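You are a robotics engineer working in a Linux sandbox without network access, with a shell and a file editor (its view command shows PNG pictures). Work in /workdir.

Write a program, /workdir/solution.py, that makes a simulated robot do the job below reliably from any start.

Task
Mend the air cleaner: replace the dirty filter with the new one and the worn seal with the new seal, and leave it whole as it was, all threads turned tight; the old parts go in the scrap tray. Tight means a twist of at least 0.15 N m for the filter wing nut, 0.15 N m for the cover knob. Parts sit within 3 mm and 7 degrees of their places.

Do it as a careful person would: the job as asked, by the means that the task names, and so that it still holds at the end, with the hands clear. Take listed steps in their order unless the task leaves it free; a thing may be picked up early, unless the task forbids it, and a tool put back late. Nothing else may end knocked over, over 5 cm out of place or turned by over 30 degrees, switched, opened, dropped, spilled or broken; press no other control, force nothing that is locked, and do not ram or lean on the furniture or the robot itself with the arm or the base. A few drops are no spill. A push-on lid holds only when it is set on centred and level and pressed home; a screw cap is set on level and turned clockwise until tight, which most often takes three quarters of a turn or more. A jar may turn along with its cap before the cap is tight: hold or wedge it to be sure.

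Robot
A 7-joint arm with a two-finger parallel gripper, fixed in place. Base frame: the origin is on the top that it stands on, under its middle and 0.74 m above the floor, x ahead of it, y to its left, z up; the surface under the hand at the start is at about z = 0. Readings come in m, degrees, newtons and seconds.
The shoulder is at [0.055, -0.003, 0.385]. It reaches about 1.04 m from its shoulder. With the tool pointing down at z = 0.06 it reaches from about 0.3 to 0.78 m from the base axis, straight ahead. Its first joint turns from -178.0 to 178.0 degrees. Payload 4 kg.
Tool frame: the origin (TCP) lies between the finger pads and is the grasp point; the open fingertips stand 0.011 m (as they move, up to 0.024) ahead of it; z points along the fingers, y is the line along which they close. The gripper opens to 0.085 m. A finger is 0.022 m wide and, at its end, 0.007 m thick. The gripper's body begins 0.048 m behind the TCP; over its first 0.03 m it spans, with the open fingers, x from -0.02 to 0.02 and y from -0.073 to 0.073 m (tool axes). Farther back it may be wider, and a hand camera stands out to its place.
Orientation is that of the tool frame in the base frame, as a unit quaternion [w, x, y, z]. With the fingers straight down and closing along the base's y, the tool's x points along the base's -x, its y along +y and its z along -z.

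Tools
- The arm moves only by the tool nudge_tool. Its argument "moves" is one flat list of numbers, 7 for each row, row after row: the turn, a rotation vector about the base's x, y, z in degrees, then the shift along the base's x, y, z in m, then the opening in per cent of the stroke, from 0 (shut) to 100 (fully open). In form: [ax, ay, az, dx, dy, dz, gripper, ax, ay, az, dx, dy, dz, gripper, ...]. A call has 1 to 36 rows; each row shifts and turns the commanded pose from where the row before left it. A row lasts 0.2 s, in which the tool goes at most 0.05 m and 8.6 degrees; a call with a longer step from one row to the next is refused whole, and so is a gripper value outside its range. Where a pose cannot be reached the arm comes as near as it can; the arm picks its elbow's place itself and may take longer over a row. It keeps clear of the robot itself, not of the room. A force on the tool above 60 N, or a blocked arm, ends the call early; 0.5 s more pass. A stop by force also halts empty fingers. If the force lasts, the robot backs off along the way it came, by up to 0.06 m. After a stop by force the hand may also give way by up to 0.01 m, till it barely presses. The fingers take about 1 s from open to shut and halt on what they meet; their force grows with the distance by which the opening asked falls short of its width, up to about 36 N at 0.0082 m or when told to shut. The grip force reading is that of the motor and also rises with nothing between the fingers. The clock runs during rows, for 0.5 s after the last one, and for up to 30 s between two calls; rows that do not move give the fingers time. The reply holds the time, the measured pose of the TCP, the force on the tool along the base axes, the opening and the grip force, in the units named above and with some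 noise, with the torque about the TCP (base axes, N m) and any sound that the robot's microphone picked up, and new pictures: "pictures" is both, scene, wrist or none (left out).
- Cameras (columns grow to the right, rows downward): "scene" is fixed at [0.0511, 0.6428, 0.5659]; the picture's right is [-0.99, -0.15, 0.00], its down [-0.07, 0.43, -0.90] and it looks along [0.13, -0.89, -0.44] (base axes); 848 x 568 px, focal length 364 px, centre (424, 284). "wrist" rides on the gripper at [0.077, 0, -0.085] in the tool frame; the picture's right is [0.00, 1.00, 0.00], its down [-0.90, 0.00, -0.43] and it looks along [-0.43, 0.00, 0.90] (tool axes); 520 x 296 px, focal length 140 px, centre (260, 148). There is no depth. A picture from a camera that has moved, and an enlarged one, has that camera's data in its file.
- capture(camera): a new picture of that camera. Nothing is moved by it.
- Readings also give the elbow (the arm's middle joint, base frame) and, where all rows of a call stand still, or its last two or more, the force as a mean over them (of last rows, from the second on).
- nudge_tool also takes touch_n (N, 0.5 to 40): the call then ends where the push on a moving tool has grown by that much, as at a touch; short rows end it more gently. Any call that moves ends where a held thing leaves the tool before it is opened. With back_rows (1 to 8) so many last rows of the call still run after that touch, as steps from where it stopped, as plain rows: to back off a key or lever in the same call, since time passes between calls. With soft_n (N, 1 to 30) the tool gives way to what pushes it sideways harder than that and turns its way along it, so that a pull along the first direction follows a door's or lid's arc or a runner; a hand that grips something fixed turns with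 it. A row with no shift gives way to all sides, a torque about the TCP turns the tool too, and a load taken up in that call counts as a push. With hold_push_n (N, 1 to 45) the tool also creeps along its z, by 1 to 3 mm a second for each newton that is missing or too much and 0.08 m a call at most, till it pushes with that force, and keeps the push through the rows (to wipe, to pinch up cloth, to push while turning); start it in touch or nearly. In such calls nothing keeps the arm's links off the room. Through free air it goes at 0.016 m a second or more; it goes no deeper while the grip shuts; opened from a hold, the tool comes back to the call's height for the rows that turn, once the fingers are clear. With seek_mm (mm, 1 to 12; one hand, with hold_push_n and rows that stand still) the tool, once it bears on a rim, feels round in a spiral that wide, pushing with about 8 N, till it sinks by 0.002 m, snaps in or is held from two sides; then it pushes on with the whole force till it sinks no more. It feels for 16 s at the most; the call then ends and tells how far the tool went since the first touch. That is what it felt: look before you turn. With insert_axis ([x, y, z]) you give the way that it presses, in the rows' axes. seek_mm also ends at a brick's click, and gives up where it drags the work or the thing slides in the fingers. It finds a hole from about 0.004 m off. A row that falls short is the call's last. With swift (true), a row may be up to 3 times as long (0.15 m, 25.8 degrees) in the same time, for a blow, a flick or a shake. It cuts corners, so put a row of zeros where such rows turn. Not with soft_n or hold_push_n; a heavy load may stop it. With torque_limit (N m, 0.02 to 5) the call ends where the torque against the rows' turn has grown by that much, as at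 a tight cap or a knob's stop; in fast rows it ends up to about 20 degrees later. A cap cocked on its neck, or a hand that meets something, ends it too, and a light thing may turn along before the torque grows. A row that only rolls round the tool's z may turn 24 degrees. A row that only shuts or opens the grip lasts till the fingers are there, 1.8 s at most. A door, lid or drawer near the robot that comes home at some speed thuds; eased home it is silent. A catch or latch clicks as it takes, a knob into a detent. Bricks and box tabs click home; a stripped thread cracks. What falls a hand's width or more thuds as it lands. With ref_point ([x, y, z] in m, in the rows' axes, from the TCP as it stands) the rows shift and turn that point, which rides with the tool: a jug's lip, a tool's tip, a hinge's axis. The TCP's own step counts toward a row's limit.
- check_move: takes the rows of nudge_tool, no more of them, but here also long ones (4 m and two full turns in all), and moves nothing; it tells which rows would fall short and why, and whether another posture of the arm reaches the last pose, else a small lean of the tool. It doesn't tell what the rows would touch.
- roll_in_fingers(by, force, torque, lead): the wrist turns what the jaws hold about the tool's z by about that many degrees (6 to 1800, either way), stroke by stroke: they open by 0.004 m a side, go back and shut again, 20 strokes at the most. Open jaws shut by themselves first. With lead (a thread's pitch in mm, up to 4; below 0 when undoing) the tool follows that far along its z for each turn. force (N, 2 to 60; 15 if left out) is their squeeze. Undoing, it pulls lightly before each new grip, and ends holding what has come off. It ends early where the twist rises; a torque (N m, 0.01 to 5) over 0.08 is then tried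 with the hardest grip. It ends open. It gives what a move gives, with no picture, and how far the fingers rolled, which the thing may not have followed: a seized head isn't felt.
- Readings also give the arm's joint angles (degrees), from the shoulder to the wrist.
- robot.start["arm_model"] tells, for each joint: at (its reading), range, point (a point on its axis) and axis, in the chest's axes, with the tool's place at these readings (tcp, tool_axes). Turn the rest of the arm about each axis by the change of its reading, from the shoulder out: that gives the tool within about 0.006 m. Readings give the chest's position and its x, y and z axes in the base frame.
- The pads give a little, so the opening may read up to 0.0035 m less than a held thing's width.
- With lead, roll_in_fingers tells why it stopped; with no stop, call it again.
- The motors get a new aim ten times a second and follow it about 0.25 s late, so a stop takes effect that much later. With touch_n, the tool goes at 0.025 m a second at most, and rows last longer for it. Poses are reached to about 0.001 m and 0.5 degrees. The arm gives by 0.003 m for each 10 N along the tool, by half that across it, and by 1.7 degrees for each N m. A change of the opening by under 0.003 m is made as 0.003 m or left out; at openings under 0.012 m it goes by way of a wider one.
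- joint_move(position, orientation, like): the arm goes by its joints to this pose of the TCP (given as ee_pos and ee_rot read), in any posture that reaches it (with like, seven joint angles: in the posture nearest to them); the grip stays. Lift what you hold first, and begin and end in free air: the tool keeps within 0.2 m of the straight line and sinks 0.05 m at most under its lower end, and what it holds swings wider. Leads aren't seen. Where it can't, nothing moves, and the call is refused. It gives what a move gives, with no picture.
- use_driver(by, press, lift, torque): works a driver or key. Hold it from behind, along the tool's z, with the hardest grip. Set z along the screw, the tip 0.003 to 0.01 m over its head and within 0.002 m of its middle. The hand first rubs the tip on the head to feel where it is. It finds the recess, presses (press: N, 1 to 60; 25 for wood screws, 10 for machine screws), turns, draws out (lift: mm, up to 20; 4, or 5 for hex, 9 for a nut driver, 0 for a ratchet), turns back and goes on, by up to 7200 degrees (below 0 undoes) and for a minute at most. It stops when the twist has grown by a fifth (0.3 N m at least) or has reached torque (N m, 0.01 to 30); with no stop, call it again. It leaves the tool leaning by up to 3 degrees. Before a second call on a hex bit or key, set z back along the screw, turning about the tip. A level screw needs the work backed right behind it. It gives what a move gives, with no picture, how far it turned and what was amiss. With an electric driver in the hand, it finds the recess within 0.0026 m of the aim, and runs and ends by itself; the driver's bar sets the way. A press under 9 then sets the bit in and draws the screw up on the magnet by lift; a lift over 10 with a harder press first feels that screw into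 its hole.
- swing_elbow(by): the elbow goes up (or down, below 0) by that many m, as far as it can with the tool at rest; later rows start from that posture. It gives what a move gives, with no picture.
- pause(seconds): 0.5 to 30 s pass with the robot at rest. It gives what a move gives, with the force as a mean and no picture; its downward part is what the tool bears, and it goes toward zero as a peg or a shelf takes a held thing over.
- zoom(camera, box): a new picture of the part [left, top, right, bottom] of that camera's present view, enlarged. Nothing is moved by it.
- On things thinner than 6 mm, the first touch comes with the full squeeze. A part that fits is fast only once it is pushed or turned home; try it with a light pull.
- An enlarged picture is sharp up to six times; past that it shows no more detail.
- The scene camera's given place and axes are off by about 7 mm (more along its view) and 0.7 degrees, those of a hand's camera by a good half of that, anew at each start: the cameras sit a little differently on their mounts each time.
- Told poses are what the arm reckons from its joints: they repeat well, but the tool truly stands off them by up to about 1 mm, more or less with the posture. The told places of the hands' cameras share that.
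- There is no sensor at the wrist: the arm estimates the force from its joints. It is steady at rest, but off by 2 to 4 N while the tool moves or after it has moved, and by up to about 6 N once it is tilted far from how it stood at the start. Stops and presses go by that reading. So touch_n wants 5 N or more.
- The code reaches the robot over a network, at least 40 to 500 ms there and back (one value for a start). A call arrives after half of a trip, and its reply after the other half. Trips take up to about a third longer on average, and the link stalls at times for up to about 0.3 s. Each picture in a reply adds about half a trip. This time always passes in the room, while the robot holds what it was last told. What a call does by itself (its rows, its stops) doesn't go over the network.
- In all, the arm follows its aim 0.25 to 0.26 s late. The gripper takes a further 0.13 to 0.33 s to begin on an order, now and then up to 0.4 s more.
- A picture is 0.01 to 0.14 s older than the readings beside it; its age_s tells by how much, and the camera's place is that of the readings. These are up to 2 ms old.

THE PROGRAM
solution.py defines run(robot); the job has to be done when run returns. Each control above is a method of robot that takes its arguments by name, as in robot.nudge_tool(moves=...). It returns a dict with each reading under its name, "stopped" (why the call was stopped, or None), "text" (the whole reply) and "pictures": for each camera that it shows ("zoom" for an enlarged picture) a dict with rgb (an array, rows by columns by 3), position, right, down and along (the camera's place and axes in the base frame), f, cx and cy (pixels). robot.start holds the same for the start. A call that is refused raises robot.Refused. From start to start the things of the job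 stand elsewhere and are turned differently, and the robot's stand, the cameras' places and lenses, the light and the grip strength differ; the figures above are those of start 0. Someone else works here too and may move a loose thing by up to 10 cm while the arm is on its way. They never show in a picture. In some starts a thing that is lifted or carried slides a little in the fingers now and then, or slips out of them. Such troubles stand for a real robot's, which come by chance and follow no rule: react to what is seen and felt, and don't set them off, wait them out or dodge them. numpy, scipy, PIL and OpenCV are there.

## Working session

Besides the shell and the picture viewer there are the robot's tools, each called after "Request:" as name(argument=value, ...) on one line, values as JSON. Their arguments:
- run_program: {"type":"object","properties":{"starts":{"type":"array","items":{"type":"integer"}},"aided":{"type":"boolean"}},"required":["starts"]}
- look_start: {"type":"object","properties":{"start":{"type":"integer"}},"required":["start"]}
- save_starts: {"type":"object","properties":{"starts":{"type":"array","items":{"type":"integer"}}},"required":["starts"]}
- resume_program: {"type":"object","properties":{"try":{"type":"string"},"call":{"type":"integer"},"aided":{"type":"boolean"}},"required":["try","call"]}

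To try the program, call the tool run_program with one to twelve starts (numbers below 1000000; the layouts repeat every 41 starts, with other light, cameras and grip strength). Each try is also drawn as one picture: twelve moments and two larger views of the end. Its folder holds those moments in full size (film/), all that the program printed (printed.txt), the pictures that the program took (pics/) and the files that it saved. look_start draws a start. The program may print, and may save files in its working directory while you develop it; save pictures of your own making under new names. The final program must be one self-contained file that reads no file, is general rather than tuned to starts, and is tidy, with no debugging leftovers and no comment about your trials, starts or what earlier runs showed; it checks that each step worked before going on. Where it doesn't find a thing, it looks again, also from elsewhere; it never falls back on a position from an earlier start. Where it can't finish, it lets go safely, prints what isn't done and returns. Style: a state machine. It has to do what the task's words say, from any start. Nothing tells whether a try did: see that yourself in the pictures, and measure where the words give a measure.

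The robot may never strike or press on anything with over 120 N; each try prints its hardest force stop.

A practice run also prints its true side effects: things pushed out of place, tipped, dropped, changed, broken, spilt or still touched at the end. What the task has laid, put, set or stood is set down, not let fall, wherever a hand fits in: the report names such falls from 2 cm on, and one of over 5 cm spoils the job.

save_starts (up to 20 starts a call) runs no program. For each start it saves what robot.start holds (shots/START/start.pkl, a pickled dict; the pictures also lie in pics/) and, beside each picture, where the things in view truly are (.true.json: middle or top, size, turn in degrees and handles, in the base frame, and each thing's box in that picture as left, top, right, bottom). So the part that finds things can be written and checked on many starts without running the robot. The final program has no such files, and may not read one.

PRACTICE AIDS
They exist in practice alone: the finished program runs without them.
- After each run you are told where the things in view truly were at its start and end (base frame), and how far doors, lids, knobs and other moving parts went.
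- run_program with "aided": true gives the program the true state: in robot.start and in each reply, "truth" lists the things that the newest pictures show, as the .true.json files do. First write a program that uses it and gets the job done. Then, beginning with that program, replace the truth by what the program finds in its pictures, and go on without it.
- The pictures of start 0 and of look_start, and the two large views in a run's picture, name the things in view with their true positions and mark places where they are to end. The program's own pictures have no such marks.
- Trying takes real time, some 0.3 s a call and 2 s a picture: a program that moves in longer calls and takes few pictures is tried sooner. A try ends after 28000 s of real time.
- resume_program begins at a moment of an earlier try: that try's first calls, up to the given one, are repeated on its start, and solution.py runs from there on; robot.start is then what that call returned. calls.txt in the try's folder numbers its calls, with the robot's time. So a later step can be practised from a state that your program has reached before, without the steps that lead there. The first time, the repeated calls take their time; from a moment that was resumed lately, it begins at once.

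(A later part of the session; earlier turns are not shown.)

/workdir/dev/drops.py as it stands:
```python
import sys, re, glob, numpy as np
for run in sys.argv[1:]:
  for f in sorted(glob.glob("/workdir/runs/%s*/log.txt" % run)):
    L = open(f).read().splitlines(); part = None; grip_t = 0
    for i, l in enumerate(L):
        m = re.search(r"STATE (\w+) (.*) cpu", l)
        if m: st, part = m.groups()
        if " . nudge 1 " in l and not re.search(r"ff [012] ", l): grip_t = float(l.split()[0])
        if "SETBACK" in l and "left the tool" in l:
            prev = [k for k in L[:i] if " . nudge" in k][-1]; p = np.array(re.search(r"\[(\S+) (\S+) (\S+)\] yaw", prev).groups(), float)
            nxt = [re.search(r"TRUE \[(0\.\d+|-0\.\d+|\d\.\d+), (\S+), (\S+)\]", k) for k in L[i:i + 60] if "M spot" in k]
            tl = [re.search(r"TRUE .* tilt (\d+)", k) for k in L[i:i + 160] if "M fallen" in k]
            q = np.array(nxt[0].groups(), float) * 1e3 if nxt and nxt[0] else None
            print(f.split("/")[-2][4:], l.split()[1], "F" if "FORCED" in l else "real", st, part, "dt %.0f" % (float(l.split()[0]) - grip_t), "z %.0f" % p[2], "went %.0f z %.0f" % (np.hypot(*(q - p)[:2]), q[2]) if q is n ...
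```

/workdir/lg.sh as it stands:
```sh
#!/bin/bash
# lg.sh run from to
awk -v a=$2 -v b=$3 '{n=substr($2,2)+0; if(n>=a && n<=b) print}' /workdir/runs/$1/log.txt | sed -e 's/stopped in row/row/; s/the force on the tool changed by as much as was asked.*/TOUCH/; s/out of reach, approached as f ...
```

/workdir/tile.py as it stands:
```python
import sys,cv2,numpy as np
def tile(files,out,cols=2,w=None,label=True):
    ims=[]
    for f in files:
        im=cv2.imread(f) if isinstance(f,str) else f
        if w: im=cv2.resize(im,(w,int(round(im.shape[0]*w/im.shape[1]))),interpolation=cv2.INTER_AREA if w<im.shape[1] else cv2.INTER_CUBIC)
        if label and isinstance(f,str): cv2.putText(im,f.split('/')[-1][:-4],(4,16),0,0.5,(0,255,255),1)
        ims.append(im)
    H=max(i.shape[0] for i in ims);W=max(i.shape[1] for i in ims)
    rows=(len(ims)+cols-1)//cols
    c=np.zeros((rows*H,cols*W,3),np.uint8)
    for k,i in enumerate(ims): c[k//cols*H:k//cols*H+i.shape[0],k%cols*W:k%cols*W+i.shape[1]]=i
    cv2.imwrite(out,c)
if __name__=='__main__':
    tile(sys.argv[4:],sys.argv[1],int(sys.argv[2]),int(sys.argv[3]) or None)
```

```bash
cd /workdir && python dev/drops.py 045 042 040 039 03[0-8] 02 
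```

```text
start1 #127 F set_down cover dt 15 z 274 went 88 z 96 tilt 29
start1 #361 F fit new filter dt 16 z 195 - tilt 0
start1 #395 F fit wing nut dt 11 z 191 went 90 z 9 tilt 0
start23 #98 F set_down knob dt 15 z 196 went 147 z 12 tilt 180
start23 #334 F set_down worn seal dt 19 z 282 went 54 z 5 tilt 0
start23 #401 F fit new seal dt 18 z 202 went 212 z 5 tilt 28
start24 #129 F set_down cover dt 13 z 275 - tilt -
start24 #320 F fit new seal dt 14 z 202 went 287 z 5 tilt 31
start24 #526 F fit cover dt 12 z 273 went 4 z 83 tilt 4
start27 #93 F lift_off knob dt 12 z 197 went 154 z 13 tilt 68
start27 #157 F set_down cover dt 15 z 274 went 183 z 52 tilt 149
start29 #96 F set_down knob dt 14 z 197 went 39 z 12 tilt 180
start29 #125 F set_down cover dt 19 z 274 went 1794 z -693 tilt 92
start33 #119 real set_down cover dt 14 z 274 went 22 z 49 tilt 0
start33 #196 F set_down wing nut dt 20 z 189 went 328 z 7 tilt 131
start33 #350 F set_down worn seal dt 13 z 242 went 397 z 5 tilt 0
start33 #475 F fit new filter dt 13 z 218 went 144 z 24 tilt 180
start33 #672 real fit new seal dt 4 z 118 went 5 z 5 tilt 0
start34 #201 F set_down wing nut dt 15 z 191 went 86 z 15 tilt 131
start34 #229 real lay_aside new seal dt 5 z 99 went 7 z 5 tilt 0
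start35 #94 F set_down knob dt 20 z 197 went 0 z 176 tilt 0
start35 #250 F lift_off worn seal dt 10 z 157 - tilt -
start35 #445 F fit cover dt 17 z 250 went 157 z 12 tilt 180
start37 #120 F lift_off cover dt 11 z 274 - tilt -
start37 #304 real pick_up new seal dt 1 z 36 went 6 z 5 tilt 0
start37 #352 real pick_up new seal dt 0 z 27 went 5 z 5 tilt 0
start37 #379 F fit new seal dt 9 z 202 went 35 z 5 tilt 0
start37 #399 real rescue new seal dt 0 z 25 went 0 z 5 tilt 0
start37 #635 F fit knob dt 14 z 197 went 112 z 13 tilt 67
start39 #102 F set_down knob dt 21 z 196 went 1403 z -727 tilt 69
start4 #101 F set_down knob dt 20 z 90 went 55 z 12 tilt 180
start4 #125 real lay_aside knob dt 10 z 198 went 156 z 13 tilt 65
start4 #282 F lift_off wing nut dt 12 z 191 - tilt 154
start4 #327 F lift_off dirty filter dt 10 z 219 - tilt 154
start4 #381 real set_down worn seal dt 20 z 219 went 323 z 14 tilt 154
start40 #100 F set_down knob dt 25 z 72 went 0 z 176 tilt 0
start40 #292 F fit new seal dt 8 z 202 went 4 z 5 tilt 0
start40 #471 F fit cover dt 13 z 274 went 6 z 79 tilt 0
start40 #531 real rescue cover dt 2 z 75 went 348 z 79 tilt 0
start40 #559 real rescue cover dt 2 z 71 went 368 z 79 tilt 0
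start12 #262 real lift_off worn seal dt 2 z 69 - tilt 0
start12 #280 real lift_off worn seal dt 2 z 71 went 272 z 5 tilt 0
start18 #129 real set_down cover dt 17 z 274 went 65 z 49 tilt 0
start21 #256 real lift_off worn seal dt 3 z 70 - tilt 13
start22 #315 real fit new filter dt 5 z 202 went 1 z 24 tilt 0
start3 #122 real lift_off cover dt 4 z 169 - tilt -
start36 #414 real lay_aside new seal dt 12 z 202 went 135 z 5 tilt 0
start8 #561 real rescue wing nut dt 2 z 45 went 3 z 7 tilt 131
start8 #734 real rescue wing nut dt 2 z 43 went 1 z 7 tilt 131
start8 #783 real rescue wing nut dt 2 z 45 went 2 z 7 tilt 131
start10 #124 real withdraw None dt 15 z 274 - tilt -
start15 #291 real withdraw None dt 69 z 26 - tilt -
start4 #130 real withdraw None dt 19 z 274 - tilt -
start5 #200 real withdraw None dt 10 z 192 - tilt -
start11 #343 real withdraw None dt 143 z 78 - tilt -
start11 #351 real withdraw None dt 167 z 77 - tilt -
start2 #253 real withdraw None dt 5 z 105 - tilt -
```

```bash
cd /workdir && ./lg.sh 045_start27 156 290 | grep -v " n [0-9]* \[" | cut -c1-150; ls runs/045_start27/m0[12]* | tr '\n' ' '
```

```text
 366.9 #157 text time: 366.9 | ee_pos: [0.3768, -0.2751, 0.2743] | ee_rot: [0.0, 0.938, -0.347, 0.004] | force: [3.0, -0.3, 0.6] | mean force: [2.9, -
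 366.9 #157 SETBACK set_down Setback FORCED DROP: the held thing left the tool
 366.9 #158 truth [0.224, -0.376, 0.052] 149 [-0.026, 0.129] stud [ 0.5295 -0.2792 0. ]
 366.9 #158 STATE recover cover cpu 15
 369.7 #159 STATE choose cover cpu 15
 369.7 #159 STATE find cover cpu 15
 369.7 #160 P [329.8 -233.8 320.0] rel -0 lean 0 cost 0.00
 371.9 #162 M spot cover [239.0 -370.7] 1.27 [220.4 -407.8] 0.63 [597.9 -160.3] 0.38 TRUE [0.224, -0.376, 0.052]
 371.9 #163 P [286.4 -301.3 183.6] rel -71 lean 15 cost 0.66
 378.2 #166 M fallen cover mid [231.0 -383.2 49.7] tilt 90 sure 0.24 levels [0.0] TRUE [-7.0 7.2 2.3] tilt 149
 378.2 #167 P [239.8 -299.6 183.6] rel -37 lean 15 cost 0.65
 385.8 #171 M fallen cover mid [232.4 -381.4 49.7] tilt 90 sure 0.26 levels [0.0] TRUE [-8.4 5.4 2.3] tilt 149
 385.8 #172 P [272.9 -342.1 183.6] rel -70 lean 15 cost 1.14
 396.1 #178 M fallen cover mid [230.3 -385.9 67.8] tilt 30 sure 0.55 levels [0.0] TRUE [-6.3 9.9 -15.8] tilt 149
 396.1 #179 P [280.0 -318.2 183.6] rel -71 lean 15 cost 0.66
 402.3 #183 M fallen cover mid [233.1 -383.6 66.2] tilt 31 sure 0.47 levels [0.0] TRUE [-9.1 7.6 -14.2] tilt 149
 402.3 #183 STATE choose cover cpu 18
 402.3 #183 STATE rescue cover cpu 18
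 404.8 #185 P [249.0 -398.7 112.0] rel 21 lean 0 cost 8.07
 421.7 #191 n 24 {'tn': 6} [249.3 -398.2 112.3] yaw -43.7 lean -0.3 F [1.6, 1.3, 4.0] T 0.15 w 62.1 ff 0 j 6 -8 30 28 
 423.7 #192 SETBACK rescue Setback the fingers missed the cover
 423.7 #193 truth [0.224, -0.376, 0.052] 149 [-0.026, 0.129] stud [ 0.5295 -0.2792 0. ]
 423.7 #193 STATE recover cover cpu 18
 428.3 #195 STATE choose cover cpu 18
 428.3 #195 STATE find cover cpu 18
 428.3 #196 P [222.8 -303.6 320.0] rel -35 lean 0 cost 0.04
 436.5 #201 M spot cover [237.1 -381.3] 1.41 [200.0 -362.7] 0.43 [237.1 -338.0] 0.34 TRUE [0.224, -0.376, 0.052]
 436.5 #202 P [244.7 -297.6 183.6] rel -37 lean 15 cost 0.56
 442.7 #206 M fallen cover mid [232.3 -382.0 49.7] tilt 90 sure 0.30 levels [0.0] TRUE [-8.3 6.0 2.3] tilt 148
 442.7 #207 P [252.9 -297.4 183.6] rel -72 lean 15 cost 0.68
 451.6 #212 M fallen cover mid [222.7 -369.4 49.0] tilt 0 sure 0.18 levels [0.0] TRUE [1.3 -6.6 3.0] tilt 148
 451.6 #213 P [239.8 -274.7 181.4] rel -36 lean 0 cost 0.16
 459.0 #217 M fallen cover mid [228.6 -366.2 49.0] tilt 0 sure 0.17 levels [0.0] TRUE [-4.6 -9.8 3.0] tilt 148
 476.2 #228 M spot cover [241.0 -381.7] 1.40 [222.4 -344.6] 0.77 [698.9 -270.4] 0.65 TRUE [0.224, -0.376, 0.052]
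 476.2 #229 P [648.3 -308.5 181.4] rel 65 lean 0 cost 0.22
 485.3 #234 M fallen cover mid [703.2 -264.1 49.0] tilt 0 sure 0.00 levels [0.0] TRUE [-479.2 -111.9 3.0] tilt 148
 485.3 #235 P [278.5 -318.4 181.4] rel -35 lean 0 cost 0.21
 494.6 #239 M fallen cover mid [256.6 -377.5 49.0] tilt 0 sure 0.00 levels [0.0] TRUE [-32.6 1.5 3.0] tilt 148
 494.6 #240 P [301.9 -350.3 183.6] rel -70 lean 15 cost 0.72
 503.6 #245 M fallen cover mid [226.7 -394.5 49.0] tilt 0 sure 0.26 levels [0.0] TRUE [-2.7 18.5 3.0] tilt 148
 503.6 #246 P [277.5 -327.5 183.6] rel -71 lean 15 cost 0.73
 508.0 #249 M fallen cover mid [224.6 -395.2 49.7] tilt 90 sure 0.20 levels [0.0] TRUE [-0.6 19.2 2.3] tilt 148
 537.8 #267 . swing 0 {'by': 0.3} [285.0 389.3 419.9] yaw 59.9 lean 17.8 F [1.7, 1.2, 0.5] T 0.24 w 70.1 ff 0 j -38 9 56 -8 oor 
 541.7 #270 . swing 0 {'by': 0.3} [60.1 449.6 419.7] yaw 89.9 lean 18.0 F [2.0, 0.9, 0.4] T 0.28 w 70.1 ff 0 j -49 13 56 -11 oor 
 541.7 #271 M spot cover [241.0 -387.9] 1.30 [698.9 -270.4] 0.62 [197.7 -381.7] 0.61 TRUE [0.224, -0.376, 0.052]
 541.7 #272 P [784.9 -341.9 184.7] rel 34 lean 30 cost 1.31
 556.5 #277 M fallen cover mid [875.7 -316.1 49.0] tilt 0 sure 0.00 levels [0.0] TRUE [-651.7 -59.9 3.0] tilt 148
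 556.5 #278 P [754.3 -313.1 184.7] rel 34 lean 30 cost 1.36
 561.0 #281 M fallen cover mid [836.4 -272.5 49.0] tilt 0 sure 0.00 levels [0.0] TRUE [-612.4 -103.5 3.0] tilt 148
 561.0 #282 P [598.6 -293.7 181.4] rel 33 lean 0 cost 0.04
 566.2 #285 M fallen cover mid [678.8 -263.9 49.0] tilt 0 sure 0.00 levels [0.0] TRUE [-454.8 -112.1 3.0] tilt 148
 566.2 #285 SETBACK find Setback the cover is not to be found
 566.2 #286 truth [0.224, -0.376, 0.052] 148 [-0.026, 0.13] stud [ 0.5295 -0.2792 0. ]
 566.2 #286 STATE recover cover cpu 26
 568.6 #287 STATE choose cover cpu 26
 568.6 #287 STATE find cover cpu 26
 568.6 #288 P [222.8 -303.6 320.0] rel -35 lean 0 cost 0.04
 573.0 #290 M spot cover [237.1 -381.3] 1.41 [200.0 -362.7] 0.43 [255.7 -418.4] 0.34 TRUE [0.224, -0.376, 0.052]
runs/045_start27/m0100_7.jpg runs/045_start27/m0106_8.jpg runs/045_start27/m0141_9.jpg runs/045_start27/m0146_0.jpg runs/045_start27/m0146_1.jpg runs/045_start27/m0154_2.jpg runs/045_start27/m0166_3.jpg runs/045_start27/m0171_4.jpg runs/045_start27/m0178_5.jpg runs/045_start27/m0183_6.jpg runs/045_start27/m0206_7.jpg runs/045_start27/m0212_8.jpg runs/045_start27/m0217_9.jpg runs/045_start27/m0234_0.jpg runs/045_start27/m0239_1.jpg runs/045_start27/m0245_2.jpg runs/045_start27/m0249_3.jpg runs/045_start27/m0277_4.jpg runs/045_start27/m0281_5.jpg runs/045_start27/m0285_6.jpg runs/045_start27/m0295_7.jpg 
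```

```bash
cd /workdir && python tile.py view/a.jpg 3 420 runs/045_start27/m0166_3.jpg runs/045_start27/m0178_5.jpg runs/045_start27/m0206_7.jpg runs/045_start1/m01[3-6]*.jpg runs/045_start40/m05[0-6]*.jpg; ls runs/045_start1/m01[3-6]*.jpg runs/045_start40/m05[0-6]*.jpg | tr '\n' ' '
```

```text
runs/045_start1/m0136_0.jpg runs/045_start1/m0140_1.jpg runs/045_start1/m0169_2.jpg runs/045_start40/m0500_0.jpg runs/045_start40/m0518_1.jpg runs/045_start40/m0522_2.jpg runs/045_start40/m0544_3.jpg 
```

View /workdir/view/a.jpg

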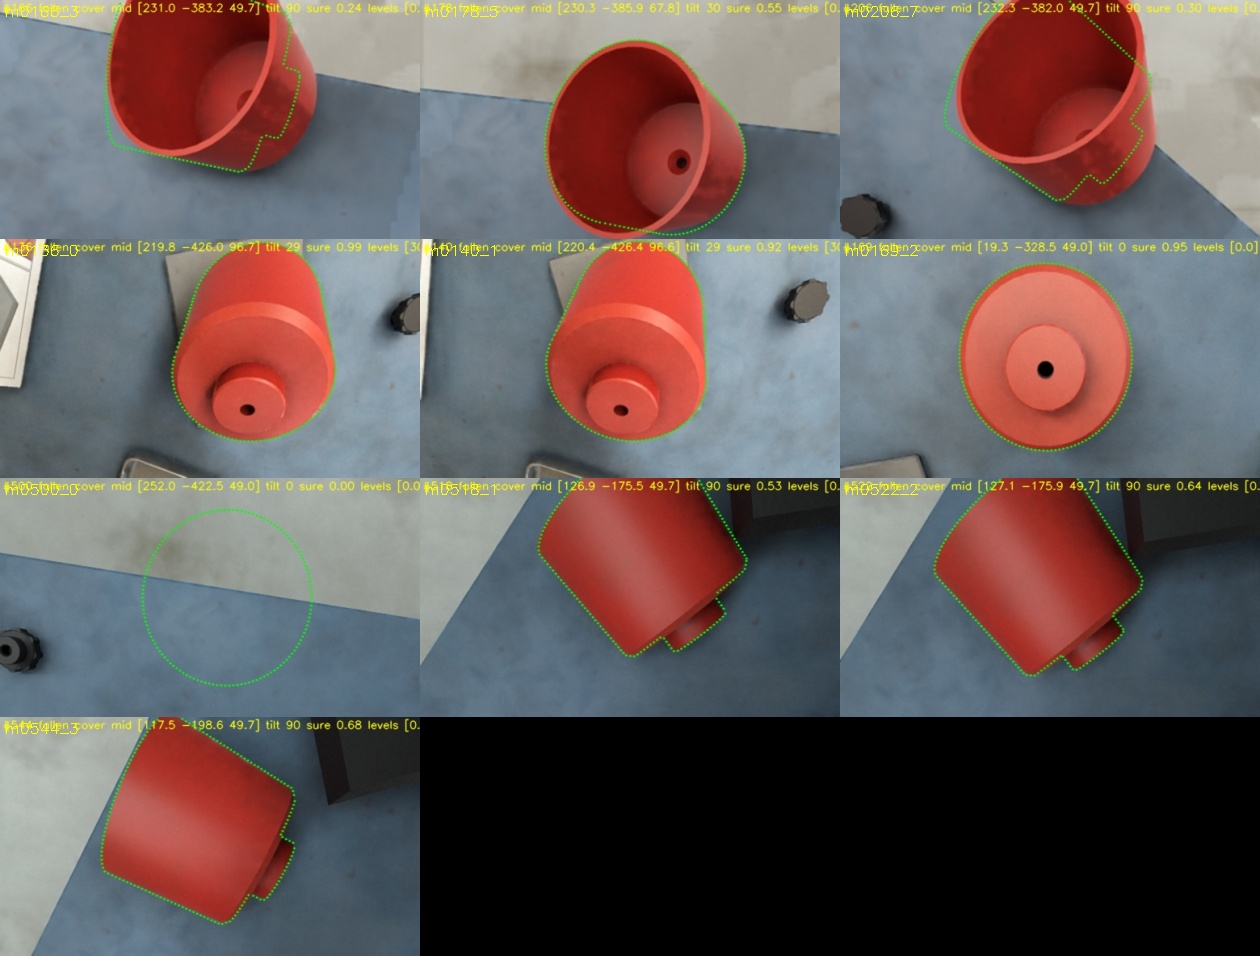

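```bash
cd /workdir && cat > ov.sh <<'EOF'
#!/bin/bash
# ov.sh run from to : states, measurements and setbacks only
./lg.sh $1 $2 $3 | grep -E "STATE|SETBACK| M |truth|REFUSED" | grep -v "STATE choose\|STATE recover\|M base" | sed -e 's/ cpu [0-9]*//; s/^ *[0-9.]* #/#/; s/STATE //; s/the held thing left the tool.*/LEFT/' | cut -c1-${4:-125}
EOF
chmod +x ov.sh; ./ov.sh 045_start33 475 760
```

```text
#475 SETBACK fit Setback FORCED DROP: LEFT
#476 truth [0.402, -0.169, 0.024] 180 [0.0, 0.048] stud [ 0.5299 -0.2359 0. ]
#477 find new filter
#481 M new filter [527.2 -234.3 40.0] d[-2.7 1.6] yaw -0 sure 0.00 TRUE [-125.2 65.3 -40.0] tilt 180
#481 M new filter [527.9 -233.9 55.0] d[-2.0 2.0] yaw -0 sure 0.00 TRUE [-125.9 64.9 -55.0] tilt 180
#481 M fallen new filter mid [527.2 -234.3 64.0] tilt 0 sure 0.00 levels [40.0 55.0] TRUE [-125.2 65.3 -40.0] tilt 180
#483 M fallen new filter mid [516.6 -242.1 54.0] tilt 0 sure 0.00 levels [30.0 40.0 50.0] TRUE [-114.6 73.1 -30.0] tilt 180
#486 M spot new filter [403.3 -170.2] 1.65 [439.5 -188.4] 0.37 [519.3 0.1] 0.32 TRUE [0.402, -0.169, 0.024]
#489 M fallen new filter mid [401.3 -167.9 24.0] tilt 0 sure 0.89 levels [0.0] TRUE [0.7 -1.1 0.0] tilt 180
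#489 pick_up new filter
#495 M new filter [401.9 -168.7 0.0] d[0.6 -0.8] yaw -2 sure 0.88 TRUE [0.1 -0.3 0.0] tilt 180
#500 M held new filter d[-0.3 -0.0 0.0] pitch -0.0 sure 0.84 TRUE [-0.7 0.7 0.3] tilt 180
#500 fit new filter
#507 M held new filter d[0.0 -0.0 -0.0] pitch -0.0 sure 0.82 TRUE [-0.7 -0.2 0.6] tilt 180
#512 press new filter
#517 M new filter [526.5 -234.5 40.0] d[-2.9 1.3] yaw -2 sure 0.20 TRUE [3.5 -1.5 13.0] tilt 180
#517 M new filter [529.6 -236.1 55.0] d[0.2 -0.4] yaw -7 sure 0.79 TRUE [0.4 0.1 -2.0] tilt 180
#530 SETBACK press Setback the new filter does not go home
#531 truth [0.53, -0.235, 0.073] 180 [0.049, 0.097] stud [ 0.5294 -0.2357 0. ]
#533 press new filter
#537 M new filter [527.4 -234.6 40.0] d[-2.7 1.4] yaw -0 sure 0.24 TRUE [2.6 -0.4 9.0] tilt 180
#537 M new filter [530.3 -235.5 55.0] d[0.2 0.5] yaw 29 sure 0.00 TRUE [-0.3 0.5 -6.0] tilt 180
#537 M fallen new filter mid [532.6 -236.0 71.3] tilt 15 sure 0.47 levels [40.0 55.0] TRUE [-2.6 1.0 1.7] tilt 180
#537 SETBACK press Setback the new filter is not to be seen on the cleaner
#538 truth [0.53, -0.235, 0.073] 180 [0.049, 0.097] stud [ 0.5301 -0.236 0. ]
#539 find new filter
#542 M new filter [527.6 -234.2 40.0] d[-2.5 1.7] yaw -0 sure 0.20 TRUE [2.4 -0.8 9.0] tilt 180
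#542 M new filter [530.2 -235.3 55.0] d[0.1 0.6] yaw 29 sure 0.00 TRUE [-0.2 0.3 -6.0] tilt 180
#542 M fallen new filter mid [530.6 -238.7 78.0] tilt 11 sure 0.56 levels [40.0 55.0] TRUE [-0.6 3.7 -5.0] tilt 180
#544 M fallen new filter mid [529.8 -235.2 74.0] tilt 0 sure 0.89 levels [30.0 40.0 50.0] TRUE [0.2 0.2 -1.0] tilt 180
#544 press new filter
#546 M new filter [527.6 -234.3 40.0] d[-2.5 1.6] yaw 0 sure 0.20 TRUE [2.4 -0.7 9.0] tilt 180
#546 M new filter [530.2 -235.3 55.0] d[0.1 0.5] yaw 29 sure 0.00 TRUE [-0.2 0.3 -6.0] tilt 180
#546 M fallen new filter mid [530.2 -235.1 73.3] tilt 1 sure 0.91 levels [40.0 55.0] TRUE [-0.2 0.1 -0.3] tilt 180
#560 SETBACK press Setback the new filter does not go home
#561 truth [0.53, -0.235, 0.073] 180 [0.049, 0.097] stud [ 0.5301 -0.2358 0. ]
#563 press new filter
#566 M new filter [528.4 -233.7 40.0] d[-1.9 2.0] yaw 1 sure 0.27 TRUE [1.6 -1.3 9.0] tilt 180
#566 M new filter [530.7 -235.2 55.0] d[0.4 0.5] yaw 29 sure 0.00 TRUE [-0.7 0.2 -6.0] tilt 180
#566 M fallen new filter mid [533.4 -237.7 78.0] tilt 12 sure 0.61 levels [40.0 55.0] TRUE [-3.4 2.7 -5.0] tilt 180
#566 SETBACK press Setback the new filter is not to be seen on the cleaner
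#567 truth [0.53, -0.235, 0.073] 180 [0.049, 0.097] stud [ 0.5303 -0.2356 0. ]
#568 find new filter
#570 M new filter [527.9 -234.6 40.0] d[-2.4 1.0] yaw 0 sure 0.22 TRUE [2.1 -0.4 9.0] tilt 180
#570 M new filter [530.4 -235.3 55.0] d[0.1 0.4] yaw -1 sure 0.00 TRUE [-0.4 0.3 -6.0] tilt 180
#570 M fallen new filter mid [531.4 -235.4 73.4] tilt 4 sure 0.84 levels [40.0 55.0] TRUE [-1.4 0.4 -0.4] tilt 180
#570 press new filter
#572 M new filter [528.1 -234.1 40.0] d[-2.0 1.7] yaw -1 sure 0.23 TRUE [1.9 -0.9 9.0] tilt 180
#572 M new filter [530.6 -235.4 55.0] d[0.4 0.5] yaw -1 sure 0.00 TRUE [-0.6 0.4 -6.0] tilt 180
#572 M fallen new filter mid [530.6 -235.3 73.4] tilt 1 sure 0.87 levels [40.0 55.0] TRUE [-0.6 0.3 -0.4] tilt 180
#588 SETBACK press Setback the new filter does not go home
#589 truth [0.53, -0.235, 0.073] 180 [0.049, 0.097] stud [ 0.5301 -0.2359 0. ]
#591 lift_off new filter
#597 M new filter [528.3 -234.1 40.0] d[-2.8 2.0] yaw 1 sure 0.28 TRUE [1.7 -0.9 9.0] tilt 180
#597 M new filter [531.1 -235.0 55.0] d[-0.0 1.1] yaw -0 sure 0.00 TRUE [-1.1 0.0 -6.0] tilt 180
#597 M fallen new filter mid [530.8 -235.4 73.2] tilt 2 sure 0.90 levels [40.0 55.0] TRUE [-0.8 0.4 -0.2] tilt 180
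#608 M held new filter d[2.4 -0.2 -0.5] pitch 3.4 sure 0.71 TRUE [-1.0 -0.1 0.1] tilt 180
#608 set_down new filter
#618 M held new filter d[0.0 -0.1 0.0] pitch -0.0 sure 0.64 TRUE [-2.2 0.3 1.2] tilt 177
#623 check new filter
#624 M new filter [370.2 118.3 -0.0] d[0.2 -1.7] yaw -6 sure 0.80 TRUE [-0.2 -0.3 0.0] tilt 180
#624 lift_off new seal
#632 M new seal [530.1 -236.4 30.0] d[-0.8 -0.2] yaw -0 sure 0.38 TRUE [0.9 0.4 9.0] tilt 0
#632 M new seal [531.4 -236.0 45.0] d[0.6 0.2] yaw 11 sure 0.00 TRUE [-0.4 -0.0 -6.0] tilt 0
#632 M fallen new seal mid [531.1 -236.0 43.7] tilt 12 sure 0.87 levels [30.0 45.0] TRUE [-0.1 -0.0 0.3] tilt 0
#643 M held new seal d[0.0 0.2 -0.3] pitch 0.0 sure 0.59 TRUE [-1.1 0.3 0.1] tilt 0
#643 set_down new seal
#654 M held new seal d[0.0 0.1 3.5] pitch -0.0 sure 0.53 TRUE [-1.7 -0.4 4.6] tilt 1
#659 check new seal
#660 M new seal [379.9 -519.5 0.0] d[-0.1 0.5] yaw -8 sure 0.75 TRUE [0.1 -0.5 0.0] tilt 0
#660 pick_up new seal
#664 M new seal [379.0 -520.0 0.0] d[-0.9 -0.5] yaw -7 sure 0.75 TRUE [1.0 0.0 0.0] tilt 0
#670 M held new seal d[-0.6 0.2 0.0] pitch -0.0 sure 0.72 TRUE [-0.7 0.6 -0.3] tilt 0
#670 fit new seal
#672 SETBACK fit Setback row 5: LEFT
#673 truth [0.378, -0.52, 0.005] 0 [0.0, 0.01] stud [ 0.5308 -0.2362 0. ]
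#675 find new seal
#679 M spot new seal [378.7 -521.8] 0.99 [148.7 -409.7] 0.11 [404.5 -671.3] 0.02 TRUE [0.378, -0.52, 0.005]
#683 M fallen new seal mid [378.0 -520.0 5.0] tilt 0 sure 0.71 levels [0.0] TRUE [0.0 0.0 0.0] tilt 0
#683 pick_up new seal
#689 M new seal [378.2 -519.7 0.0] d[0.3 0.3] yaw -10 sure 0.72 TRUE [-0.2 -0.3 0.0] tilt 0
#694 M held new seal d[0.0 0.1 -0.0] pitch 0.0 sure 0.71 TRUE [-0.3 0.1 0.1] tilt 0
#694 fit new seal
#703 M held new seal d[0.0 0.0 0.4] pitch -0.0 sure 0.73 TRUE [0.3 -0.2 -0.1] tilt 0
#707 check new seal
#712 M new seal [527.5 -236.3 30.0] d[-2.0 -0.5] yaw -1 sure 0.28 TRUE [1.5 0.3 13.0] tilt 0
#712 M new seal [529.6 -236.0 45.0] d[0.1 -0.2] yaw 9 sure 0.72 TRUE [-0.6 0.0 -2.0] tilt 0
#712 pick_up new filter
#719 M new filter [369.8 118.3 0.0] d[-0.4 0.1] yaw 4 sure 0.82 TRUE [0.2 -0.3 0.0] tilt 180
#724 M held new filter d[0.5 -0.0 0.0] pitch -0.0 sure 0.78 TRUE [-0.6 0.3 0.0] tilt 180
#724 fit new filter
#732 M held new filter d[0.0 -0.1 -0.0] pitch 0.0 sure 0.79 TRUE [-0.9 -0.2 0.5] tilt 180
#736 press new filter
#749 SETBACK press Setback the new filter does not go home
#750 truth [0.531, -0.236, 0.073] 180 [0.049, 0.097] stud [ 0.5296 -0.2362 0. ]
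#752 press new filter
#755 M new filter [531.9 -236.5 40.0] d[1.8 -0.2] yaw 0 sure 0.24 TRUE [-0.9 0.5 9.0] tilt 180
#755 M new filter [531.0 -236.4 55.0] d[0.9 -0.1] yaw 1 sure 0.00 TRUE [0.0 0.4 -6.0] tilt 180
#755 M fallen new filter mid [528.8 -236.0 73.3] tilt 5 sure 0.89 levels [40.0 55.0] TRUE [2.2 -0.0 -0.3] tilt 180
```

```bash
cd /workdir && ./ov.sh 045_start1 395 520; echo; ./ov.sh 045_start34 200 290
```

```text
#395 SETBACK fit Setback FORCED DROP: LEFT
#396 truth [0.094, -0.395, 0.009] 0 [0.0, 0.017] stud [ 0.2205 -0.4358 0. ]
#397 find wing nut
#400 M wing nut [215.2 -436.6 88.0] d[-5.3 -0.8] yaw -42 sure 0.00 TRUE [-121.2 41.6 -87.5] tilt 0
#400 M wing nut [216.5 -437.8 95.0] d[-4.0 -2.0] yaw -5 sure 0.00 TRUE [-122.5 42.8 -94.5] tilt 0
#400 M fallen wing nut mid [215.2 -436.6 96.5] tilt 0 sure 0.00 levels [88.0 95.0] TRUE [-121.2 41.6 -87.5] tilt 0
#402 M fallen wing nut mid [237.3 -429.8 97.5] tilt 90 sure 0.22 levels [88.0] TRUE [-143.3 34.8 -88.5] tilt 0
#406 M fallen wing nut mid [257.6 -415.8 38.5] tilt 0 sure 0.00 levels [30.0 88.0] TRUE [-163.6 20.8 -29.5] tilt 0
#410 M spot wing nut [93.5 -392.8] 1.71 [418.5 -402.8] 0.61 [426.0 -312.8] 0.55 TRUE [0.094, -0.395, 0.009]
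#414 M fallen wing nut mid [93.9 -396.1 8.5] tilt 0 sure 0.55 levels [0.0] TRUE [0.1 1.1 0.5] tilt 0
#414 pick_up wing nut
#415 rescue wing nut
#416 rescue cover
#424 lay_aside cover
#435 find cover
#438 M spot cover [423.7 -182.5] 2.00 [405.1 -145.4] 0.46 [386.6 -201.1] 0.40 TRUE [0.42, -0.18, 0.049]
#441 M fallen cover mid [420.8 -180.9 49.0] tilt 0 sure 0.97 levels [0.0] TRUE [-0.8 0.9 0.0] tilt 0
#441 pick_up wing nut
#442 rescue wing nut
#443 rescue knob
#454 lay_aside knob
#465 find knob
#468 M spot knob [80.0 -510.0] 1.68 [260.0 -462.5] 0.63 [177.5 -435.0] 0.53 TRUE [0.08, -0.511, 0.012]
#472 M fallen knob mid [79.4 -511.4 11.5] tilt 0 sure 0.75 levels [0.0] TRUE [0.6 0.4 0.5] tilt 0
#472 pick_up wing nut
#473 rescue wing nut
#474 rescue knob
#484 lay_aside knob
#496 find knob
#500 M spot knob [80.0 -510.0] 1.71 [257.5 -465.0] 0.62 [207.5 -477.5] 0.52 TRUE [0.079, -0.509, 0.012]
#503 M fallen knob mid [79.3 -509.8 11.5] tilt 0 sure 0.80 levels [0.0] TRUE [-0.3 0.8 0.5] tilt 0
#503 pick_up wing nut
#504 rescue wing nut
#505 rescue knob
#513 lay_aside knob

#201 SETBACK set_down Setback FORCED DROP: LEFT
#202 truth [0.538, -0.268, 0.015] 131 [0.002, 0.028] stud [ 0.469 -0.2662 0. ]
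#203 find wing nut
#206 M wing nut [466.0 -270.2 88.0] d[-3.0 -4.0] yaw -0 sure 0.00 TRUE [72.0 2.2 -81.5] tilt 131
#206 M wing nut [465.0 -270.2 95.0] d[-4.0 -4.0] yaw -50 sure 0.00 TRUE [73.0 2.2 -88.5] tilt 131
#206 M fallen wing nut mid [466.0 -270.2 96.5] tilt 0 sure 0.00 levels [88.0 95.0] TRUE [72.0 2.2 -81.5] tilt 131
#208 M fallen wing nut mid [492.8 -243.7 96.5] tilt 0 sure 0.00 levels [88.0] TRUE [45.2 -24.3 -81.5] tilt 131
#212 M spot wing nut [542.4 -270.1] 0.90 [699.9 -167.6] 0.50 [607.4 -77.6] 0.45 TRUE [0.538, -0.268, 0.015]
#216 M fallen wing nut mid [537.8 -267.8 6.9] tilt 131 sure 0.62 levels [0.0 15.0] TRUE [0.2 -0.2 8.1] tilt 131
#216 rescue wing nut
#217 rescue new seal
#227 lay_aside new seal
#229 SETBACK lay_aside Setback row 4: LEFT
#230 truth [0.699, -0.315, 0.005] 0 [0.0, 0.01] stud [ 0.469 -0.2662 0. ]
#232 find new seal
#237 M spot new seal [701.1 -313.7] 0.99 [589.0 -78.0] 0.12 [819.0 -299.4] 0.09 TRUE [0.699, -0.315, 0.005]
#240 M fallen new seal mid [699.4 -315.4 5.0] tilt 0 sure 0.75 levels [0.0] TRUE [-0.4 0.4 0.0] tilt 0
#240 rescue wing nut
#241 rescue new seal
#252 lay_aside new seal
#264 find new seal
#268 M spot new seal [430.1 -449.9] 0.99 [200.1 -383.8] 0.11 [435.9 -631.0] 0.02 TRUE [0.43, -0.45, 0.005]
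#272 M fallen new seal mid [430.0 -450.1 5.0] tilt 0 sure 0.71 levels [0.0] TRUE [0.0 0.1 0.0] tilt 0
#272 rescue wing nut
#273 SETBACK rescue Setback there is no room to take the wing nut
#274 truth [0.538, -0.268, 0.015] 131 [0.002, 0.028] stud [ 0.469 -0.2662 0. ]
#276 find wing nut
#280 M spot wing nut [542.2 -267.4] 0.94 [309.7 -499.9] 0.64 [752.2 -217.4] 0.52 TRUE [0.538, -0.268, 0.015]
#284 M fallen wing nut mid [537.1 -267.7 6.9] tilt 131 sure 0.79 levels [0.0 15.0] TRUE [0.9 -0.3 8.1] tilt 131
#284 rescue wing nut
#285 SETBACK rescue Setback there is no room to take the wing nut
#286 truth [0.538, -0.268, 0.015] 131 [0.002, 0.028] stud [ 0.469 -0.2662 0. ]
#287 find wing nut
#290 M spot wing nut [541.6 -269.8] 0.95 [309.1 -502.3] 0.56 [751.6 -209.8] 0.50 TRUE [0.538, -0.268, 0.015]
```

```bash
cd /workdir && ./lg.sh 045_start37 298 306 | cut -c1-150;  ./lg.sh 045_start37 348 353 | cut -c1-150; ./lg.sh 045_start37 396 420 | grep -v "n 3 " | cut -c1-150; echo; ./ov.sh 045_start24 526 610 | head -20; echo;  ./ov.sh 045_start39 102 400 | grep -v "sure 0.00" | head -40
```

```text
 594.3 #298 n 13 [661.0 -471.8 84.0] yaw -38.4 lean 30.1 F [-1.1, -1.7, -2.5] T 0.25 w 70.7 ff 0 j 6 -15 17 11 
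 595.5 #299 n 3 [660.0 -472.6 84.5] yaw -38.4 lean 30.1 F [-1.9, -2.2, -3.4] T 0.21 w 70.7 ff 0 j 6 -15 17 11 
 595.5 #300 M new seal [666.0 -476.0 0.0] d[2.1 -1.0] yaw -6 sure 0.74 TRUE [0.0 -0.0 0.0] tilt 0
 597.8 #301 n 7 [662.5 -473.0 42.3] yaw -38.4 lean 30.1 F [-3.2, -2.9, -1.3] T 0.5 w 70.7 ff 0 j 5 -15 14 12 
 599.6 #302 n 6 {'tn': 6} [662.7 -472.9 26.3] yaw -38.4 lean 30.1 F [1.7, -1.8, -1.9] T 0.12 w 70.7 ff 0 j 4 -15 13 12 
 601.1 #303 n 1 [662.5 -472.8 26.8] yaw -38.4 lean 30.1 F [1.1, -1.4, -0.9] T 0.12 w 40.1 ff 26 j 4 -15 13 12 
 602.3 #304 n 5 [662.3 -472.4 36.2] yaw -38.4 lean 30.1 F [-3.1, -0.7, -1.6] T 0.25 w 42.8 ff 0 j 5 -15 13 12 row 3: the held thing left the tool; the
 602.3 #304 text time: 602.3 | ee_pos: [0.6623, -0.4724, 0.0362] | ee_rot: [0.085, 0.912, -0.318, 0.245] | force: [-3.1, -0.7, -1.6] | torque: [-0.09,
 602.3 #304 SETBACK pick_up Setback row 3: the held thing left the tool; the commanded pose is now the measured one
 602.3 #305 truth [0.667, -0.476, 0.005] 0 [0.0, 0.01] stud [ 0.4029 -0.2704 0. ]
 602.3 #305 STATE recover new seal cpu 16
 609.9 #306 n 34 {'tn': 8} [662.6 -473.2 192.0] yaw -38.5 lean 30.2 F [-0.8, -2.3, -2.9] T 0.03 w 40.1 ff 0 j 8 -13 28 9 
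 609.9 #306 STATE lay_aside new seal cpu 16
 681.5 #348 M new seal [666.4 -476.0 0.0] d[-0.4 0.5] yaw -6 sure 0.77 TRUE [0.6 0.0 0.0] tilt 0
 683.7 #349 n 7 [662.5 -473.2 42.3] yaw -38.2 lean 30.0 F [-2.3, -1.1, -1.6] T 0.24 w 70.7 ff 0 j -11 34 16 -26 
 685.6 #350 n 6 {'tn': 6} [662.2 -473.1 26.3] yaw -38.3 lean 30.0 F [-1.6, -1.3, -1.8] T 0.32 w 70.7 ff 0 j -11 34 15 -26 
 688.0 #351 n 1 [662.1 -473.2 26.7] yaw -38.2 lean 30.0 F [-1.2, -1.2, -1.8] T 0.3 w 44.5 ff 3 j -11 34 15 -26 row 1: the held thing left the tool; th
 688.0 #351 text time: 688.0 | ee_pos: [0.6621, -0.4732, 0.0267] | ee_rot: [0.086, 0.913, -0.316, 0.244] | force: [-1.2, -1.2, -1.8] | mean force: [-1
 689.7 #352 n 1 [662.1 -473.2 27.0] yaw -38.3 lean 30.0 F [-1.3, -1.0, -1.5] T 0.29 w 42.8 ff 6 j -11 34 15 -26 row 1: the held thing left the tool; t
 689.7 #352 text time: 689.7 | ee_pos: [0.6621, -0.4732, 0.027] | ee_rot: [0.086, 0.913, -0.317, 0.244] | force: [-1.3, -1.0, -1.5] | mean force: [-1.
 689.7 #352 SETBACK pick_up Setback row 1: the held thing left the tool; the commanded pose is now the measured one
 689.7 #353 truth [0.667, -0.477, 0.005] 0 [0.0, 0.01] stud [ 0.4029 -0.2704 0. ]
 689.7 #353 STATE recover new seal cpu 18
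 748.2 #397 n 6 {'tn': 6} [554.8 -394.1 23.8] yaw -38.6 lean -0.1 F [-1.1, -0.6, 0.1] T 0.15 w 68.3 ff 0 j -19 23 52 -13 
 750.7 #398 n 1 [554.6 -393.7 24.3] yaw -38.6 lean -0.2 F [0.5, -2.2, -2.3] T 0.03 w 45.6 ff 1 j -19 23 52 -13 row 1: the held thing left the tool; th
 750.7 #398 text time: 750.7 | ee_pos: [0.5546, -0.3937, 0.0243] | ee_rot: [0.0, 0.944, -0.331, -0.002] | force: [0.5, -2.2, -2.3] | mean force: [-0.8
 752.2 #399 n 1 [554.7 -393.8 24.6] yaw -38.6 lean -0.1 F [0.4, -2.2, -2.3] T 0.03 w 44.5 ff 12 j -19 23 52 -13 row 1: the held thing left the tool; t
 752.2 #399 text time: 752.2 | ee_pos: [0.5547, -0.3938, 0.0246] | ee_rot: [0.001, 0.944, -0.331, -0.001] | force: [0.4, -2.2, -2.3] | mean force: [0.
 752.2 #399 SETBACK rescue Setback row 1: the held thing left the tool; the commanded pose is now the measured one
 752.2 #400 truth [0.555, -0.394, 0.005] 0 [0.0, 0.01] stud [ 0.4029 -0.2704 0. ]
 752.2 #400 STATE recover new seal cpu 20
 753.9 #401 n 1 [554.8 -393.8 24.8] yaw -38.6 lean -0.1 F [0.5, -2.2, -2.2] T 0.02 w 76.5 ff 0 j -19 23 52 -13 
 756.5 #402 n 10 [555.1 -393.5 180.0] yaw -38.6 lean -0.1 F [1.4, -1.4, -2.0] T -0.09 w 76.5 ff 0 j -20 19 66 -10 
 756.5 #402 STATE choose new seal cpu 20
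 756.5 #402 STATE find new seal cpu 20
 756.5 #403 P [501.2 -346.2 320.0] rel -0 lean 0 cost 0.00
 758.6 #404 n 6 [501.1 -345.5 320.3] yaw -38.5 lean 0.0 F [-1.3, -0.7, -1.6] T 0.1 w 76.5 ff 0 j -24 16 75 -11 
 759.8 #406 M spot new seal [554.3 -393.8] 1.00 [321.4 -589.3] 0.19 [358.8 -626.7] 0.17 TRUE [0.555, -0.394, 0.005]
 759.8 #407 P [501.3 -346.1 179.4] rel -0 lean 0 cost 0.00
 764.3 #408 n 17 [500.7 -345.9 179.0] yaw -38.6 lean -0.2 F [0.4, -1.1, -0.5] T 0.12 w 76.5 ff 0 j -21 19 56 -14 
 765.5 #410 M fallen new seal mid [554.7 -394.3 5.0] tilt 0 sure 0.70 levels [0.0] TRUE [0.3 0.3 0.0] tilt 0
 765.5 #410 STATE choose new seal cpu 21
 765.5 #410 STATE pick_up new seal cpu 21
 767.2 #411 n 1 [501.4 -346.9 179.5] yaw -38.6 lean -0.1 F [0.3, 0.4, -0.3] T 0.1 w 71.1 ff 0 j -21 19 56 -14 
 767.2 #412 P [551.1 -391.4 26.4] rel 0 lean 30 cost 0.00
 770.7 #414 n 7 [550.9 -392.0 185.2] yaw -38.5 lean 30.0 F [-1.2, -0.8, -4.0] T 0.06 w 71.1 ff 0 j -8 29 9 -26 
 773.9 #415 n 13 [551.7 -391.3 84.2] yaw -38.5 lean 30.0 F [-0.6, -0.9, -1.9] T 0.29 w 71.1 ff 0 j 2 27 -4 -28 
 773.9 #416 M new seal [554.7 -393.9 0.0] d[0.0 0.4] yaw 6 sure 0.75 TRUE [0.3 -0.1 0.0] tilt 0
 776.2 #417 n 7 [551.1 -390.8 42.8] yaw -38.5 lean 30.0 F [-2.5, -1.4, -1.1] T 0.24 w 71.1 ff 0 j 5 25 -9 -28 
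 778.0 #418 n 6 {'tn': 6} [551.1 -391.1 26.4] yaw -38.5 lean 30.0 F [-2.4, -1.0, -1.2] T 0.23 w 71.1 ff 0 j 8 30 -12 -34 
 780.5 #419 n 1 [551.4 -391.6 27.3] yaw -38.5 lean 29.9 F [-4.3, -0.5, 0.4] T 0.25 w 38.1 ff 22 j 8 30 -11 -34 
 780.5 #419 SETBACK pick_up Setback the fingers missed the new seal
 780.5 #420 truth [0.556, -0.395, 0.005] 1 [0.0, 0.01] stud [ 0.4029 -0.2704 0. ]
 780.5 #420 STATE recover new seal cpu 21

#526 SETBACK fit Setback FORCED DROP: LEFT
#527 truth [0.472, 0.415, 0.083] 4 [0.03, 0.135] stud [0.4727 0.4124 0. ]
#528 find cover
#532 M cover [473.3 413.2 30.0] d[0.6 0.8] yaw -1 sure 0.37 TRUE [-1.3 1.8 4.0] tilt 4
#532 M fallen cover mid [472.1 414.9 82.6] tilt 4 sure 0.98 levels [30.0] TRUE [-0.1 0.1 0.4] tilt 4
#532 press cover
#535 M cover [473.6 413.0 30.0] d[0.9 0.6] yaw 11 sure 0.36 TRUE [-1.6 2.0 4.0] tilt 4
#539 M spot cover [476.4 416.1] 0.99 [439.3 397.5] 0.24 [445.5 447.0] 0.19 TRUE [0.472, 0.415, 0.083]
#542 M cover [473.4 413.2 30.0] d[-3.0 -2.9] yaw -1 sure 0.41 TRUE [-1.4 1.8 4.0] tilt 4
#553 M spot cover [469.9 410.3] 0.98 [426.6 416.4] 0.44 [86.3 534.0] 0.38 TRUE [0.472, 0.415, 0.083]
#557 M cover [454.8 408.0 30.0] d[22.0 -8.4] yaw 6 sure 0.11 TRUE [17.2 7.0 4.0] tilt 4
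#561 M cover [467.9 394.0 30.0] d[-8.2 20.9] yaw 2 sure 0.10 TRUE [4.1 21.0 4.0] tilt 4
#567 M cover [106.5 546.3 30.0] d[20.2 12.3] yaw -3 sure 0.00 TRUE [365.5 -131.3 4.0] tilt 4
#589 M spot cover [469.9 410.3] 0.95 [482.3 354.6] 0.68 [426.6 422.6] 0.52 TRUE [0.472, 0.415, 0.083]
#594 M cover [482.1 347.6 30.0] d[-0.2 17.7] yaw 2 sure 0.00 TRUE [-10.1 67.4 4.0] tilt 4
#599 M cover [336.5 755.7 30.0] d[15.0 11.4] yaw 14 sure 0.00 TRUE [135.5 -340.7 4.0] tilt 4
#603 M cover [236.8 687.8 30.0] d[20.5 11.5] yaw -7 sure 0.00 TRUE [235.2 -272.8 4.0] tilt 4
#603 SETBACK press Setback the air cleaner is not to be found
#604 truth [0.472, 0.415, 0.083] 4 [0.03, 0.135] stud [0.4727 0.4124 0. ]
#605 press cover

#102 SETBACK set_down Setback FORCED DROP: LEFT
#103 truth [0.108, -1.597, -0.726] 65 [-0.75, -0.703] stud [ 0.513 -0.1953 0. ]
#104 find knob
#107 M spot knob [487.2 28.0] 0.54 [232.2 -24.5] 0.45 [477.2 -149.5] 0.39 TRUE [0.107, -1.601, -0.727]
#112 M fallen knob mid [501.9 29.6 15.6] tilt 90 sure 0.26 levels [0.0] TRUE [-394.9 -1630.6 -742.6] tilt 69
#115 M fallen knob mid [523.3 8.0 15.6] tilt 90 sure 0.34 levels [0.0] TRUE [-416.3 -1609.0 -742.6] tilt 69
#121 M fallen knob mid [232.9 -1.4 15.6] tilt 90 sure 0.42 levels [0.0 4.0 30.0] TRUE [-125.9 -1599.6 -742.6] tilt 69
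#128 M fallen knob mid [237.4 -5.5 45.6] tilt 90 sure 0.39 levels [0.0 4.0 30.0] TRUE [-130.4 -1595.5 -772.6] tilt 69
#133 M fallen knob mid [502.4 -143.0 129.6] tilt 90 sure 0.32 levels [15.0 114.0] TRUE [-395.4 -1458.0 -856.6] tilt 69
#136 M fallen knob mid [492.1 -142.5 125.5] tilt 0 sure 0.35 levels [15.0 114.0] TRUE [-385.1 -1458.5 -852.5] tilt 69
#149 M spot knob [580.0 -65.0] 0.38 [235.0 -22.5] 0.37 [537.5 180.0] 0.36 TRUE [0.107, -1.601, -0.727]
#155 M fallen knob mid [604.0 -39.7 19.8] tilt 15 sure 0.38 levels [0.0] TRUE [-497.0 -1561.3 -746.8] tilt 69
#160 M fallen knob mid [577.9 -25.8 11.5] tilt 180 sure 0.27 levels [0.0] TRUE [-470.9 -1575.2 -738.5] tilt 69
#173 M fallen knob mid [404.0 4.6 45.6] tilt 90 sure 0.35 levels [0.0 30.0] TRUE [-297.0 -1605.6 -772.6] tilt 69
#176 M fallen knob mid [377.3 30.0 19.6] tilt 90 sure 0.31 levels [0.0 4.0 30.0] TRUE [-270.3 -1631.0 -746.6] tilt 69
#197 M spot knob [482.5 495.0] 0.57 [225.0 -5.0] 0.57 [335.0 85.0] 0.52 TRUE [0.107, -1.601, -0.727]
#209 M fallen knob mid [326.6 81.9 45.6] tilt 90 sure 0.34 levels [0.0 30.0] TRUE [-219.6 -1682.9 -772.6] tilt 69
#212 M fallen knob mid [332.2 73.9 44.8] tilt 67 sure 0.20 levels [0.0 30.0] TRUE [-225.2 -1674.9 -771.8] tilt 69
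#212 SETBACK find Setback the knob is not to be found
#213 truth [0.107, -1.601, -0.727] 69 [-0.748, -0.705] stud [ 0.513 -0.1953 0. ]
#214 find knob
#217 M spot knob [489.7 28.0] 0.47 [512.2 -122.0] 0.39 [477.2 -149.5] 0.38 TRUE [0.107, -1.601, -0.727]
#222 M fallen knob mid [514.5 3.6 11.5] tilt 0 sure 0.28 levels [0.0] TRUE [-407.5 -1604.6 -738.5] tilt 69
#228 M fallen knob mid [523.9 24.8 15.6] tilt 90 sure 0.37 levels [0.0] TRUE [-416.9 -1625.8 -742.6] tilt 69
#236 M fallen knob mid [496.4 -144.0 129.6] tilt 90 sure 0.29 levels [15.0 114.0] TRUE [-389.4 -1457.0 -856.6] tilt 69
#239 M fallen knob mid [490.9 -142.6 129.6] tilt 90 sure 0.33 levels [15.0 114.0] TRUE [-383.9 -1458.4 -856.6] tilt 69
#251 M spot knob [515.0 -122.5] 0.40 [217.5 -2.5] 0.36 [755.0 -175.0] 0.35 TRUE [0.107, -1.601, -0.727]
#257 M fallen knob mid [234.4 -1.8 19.6] tilt 90 sure 0.41 levels [0.0 4.0 30.0] TRUE [-127.4 -1599.2 -746.6] tilt 69
#261 M fallen knob mid [237.9 -6.0 45.6] tilt 90 sure 0.46 levels [0.0 4.0 30.0] TRUE [-130.9 -1595.0 -772.6] tilt 69
#261 rescue knob
#271 SETBACK rescue Setback oorr as the arm can
#272 truth [0.107, -1.601, -0.727] 69 [-0.748, -0.705] stud [ 0.513 -0.1953 0. ]
#274 find knob
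#279 M spot knob [93.6 -137.9] 0.53 [491.1 24.6] 0.53 [353.6 -112.9] 0.44 TRUE [0.107, -1.601, -0.727]
#284 M fallen knob mid [116.4 -116.9 115.6] tilt 90 sure 0.38 levels [0.0 100.0] TRUE [-9.4 -1484.1 -842.6] tilt 69
#287 M fallen knob mid [90.0 -135.8 15.6] tilt 90 sure 0.40 levels [0.0 100.0] TRUE [17.0 -1465.2 -742.6] tilt 69
#293 M fallen knob mid [498.7 40.4 15.6] tilt 90 sure 0.29 levels [0.0] TRUE [-391.7 -1641.4 -742.6] tilt 69
#297 M fallen knob mid [494.4 35.7 15.6] tilt 90 sure 0.32 levels [0.0] TRUE [-387.4 -1636.7 -742.6] tilt 69
#303 M fallen knob mid [343.8 -107.3 18.8] tilt 67 sure 0.38 levels [0.0 4.0 30.0] TRUE [-236.8 -1493.7 -745.8] tilt 69
#316 M spot knob [370.0 52.5] 0.51 [337.5 82.5] 0.50 [400.0 20.0] 0.49 TRUE [0.107, -1.601, -0.727]
```

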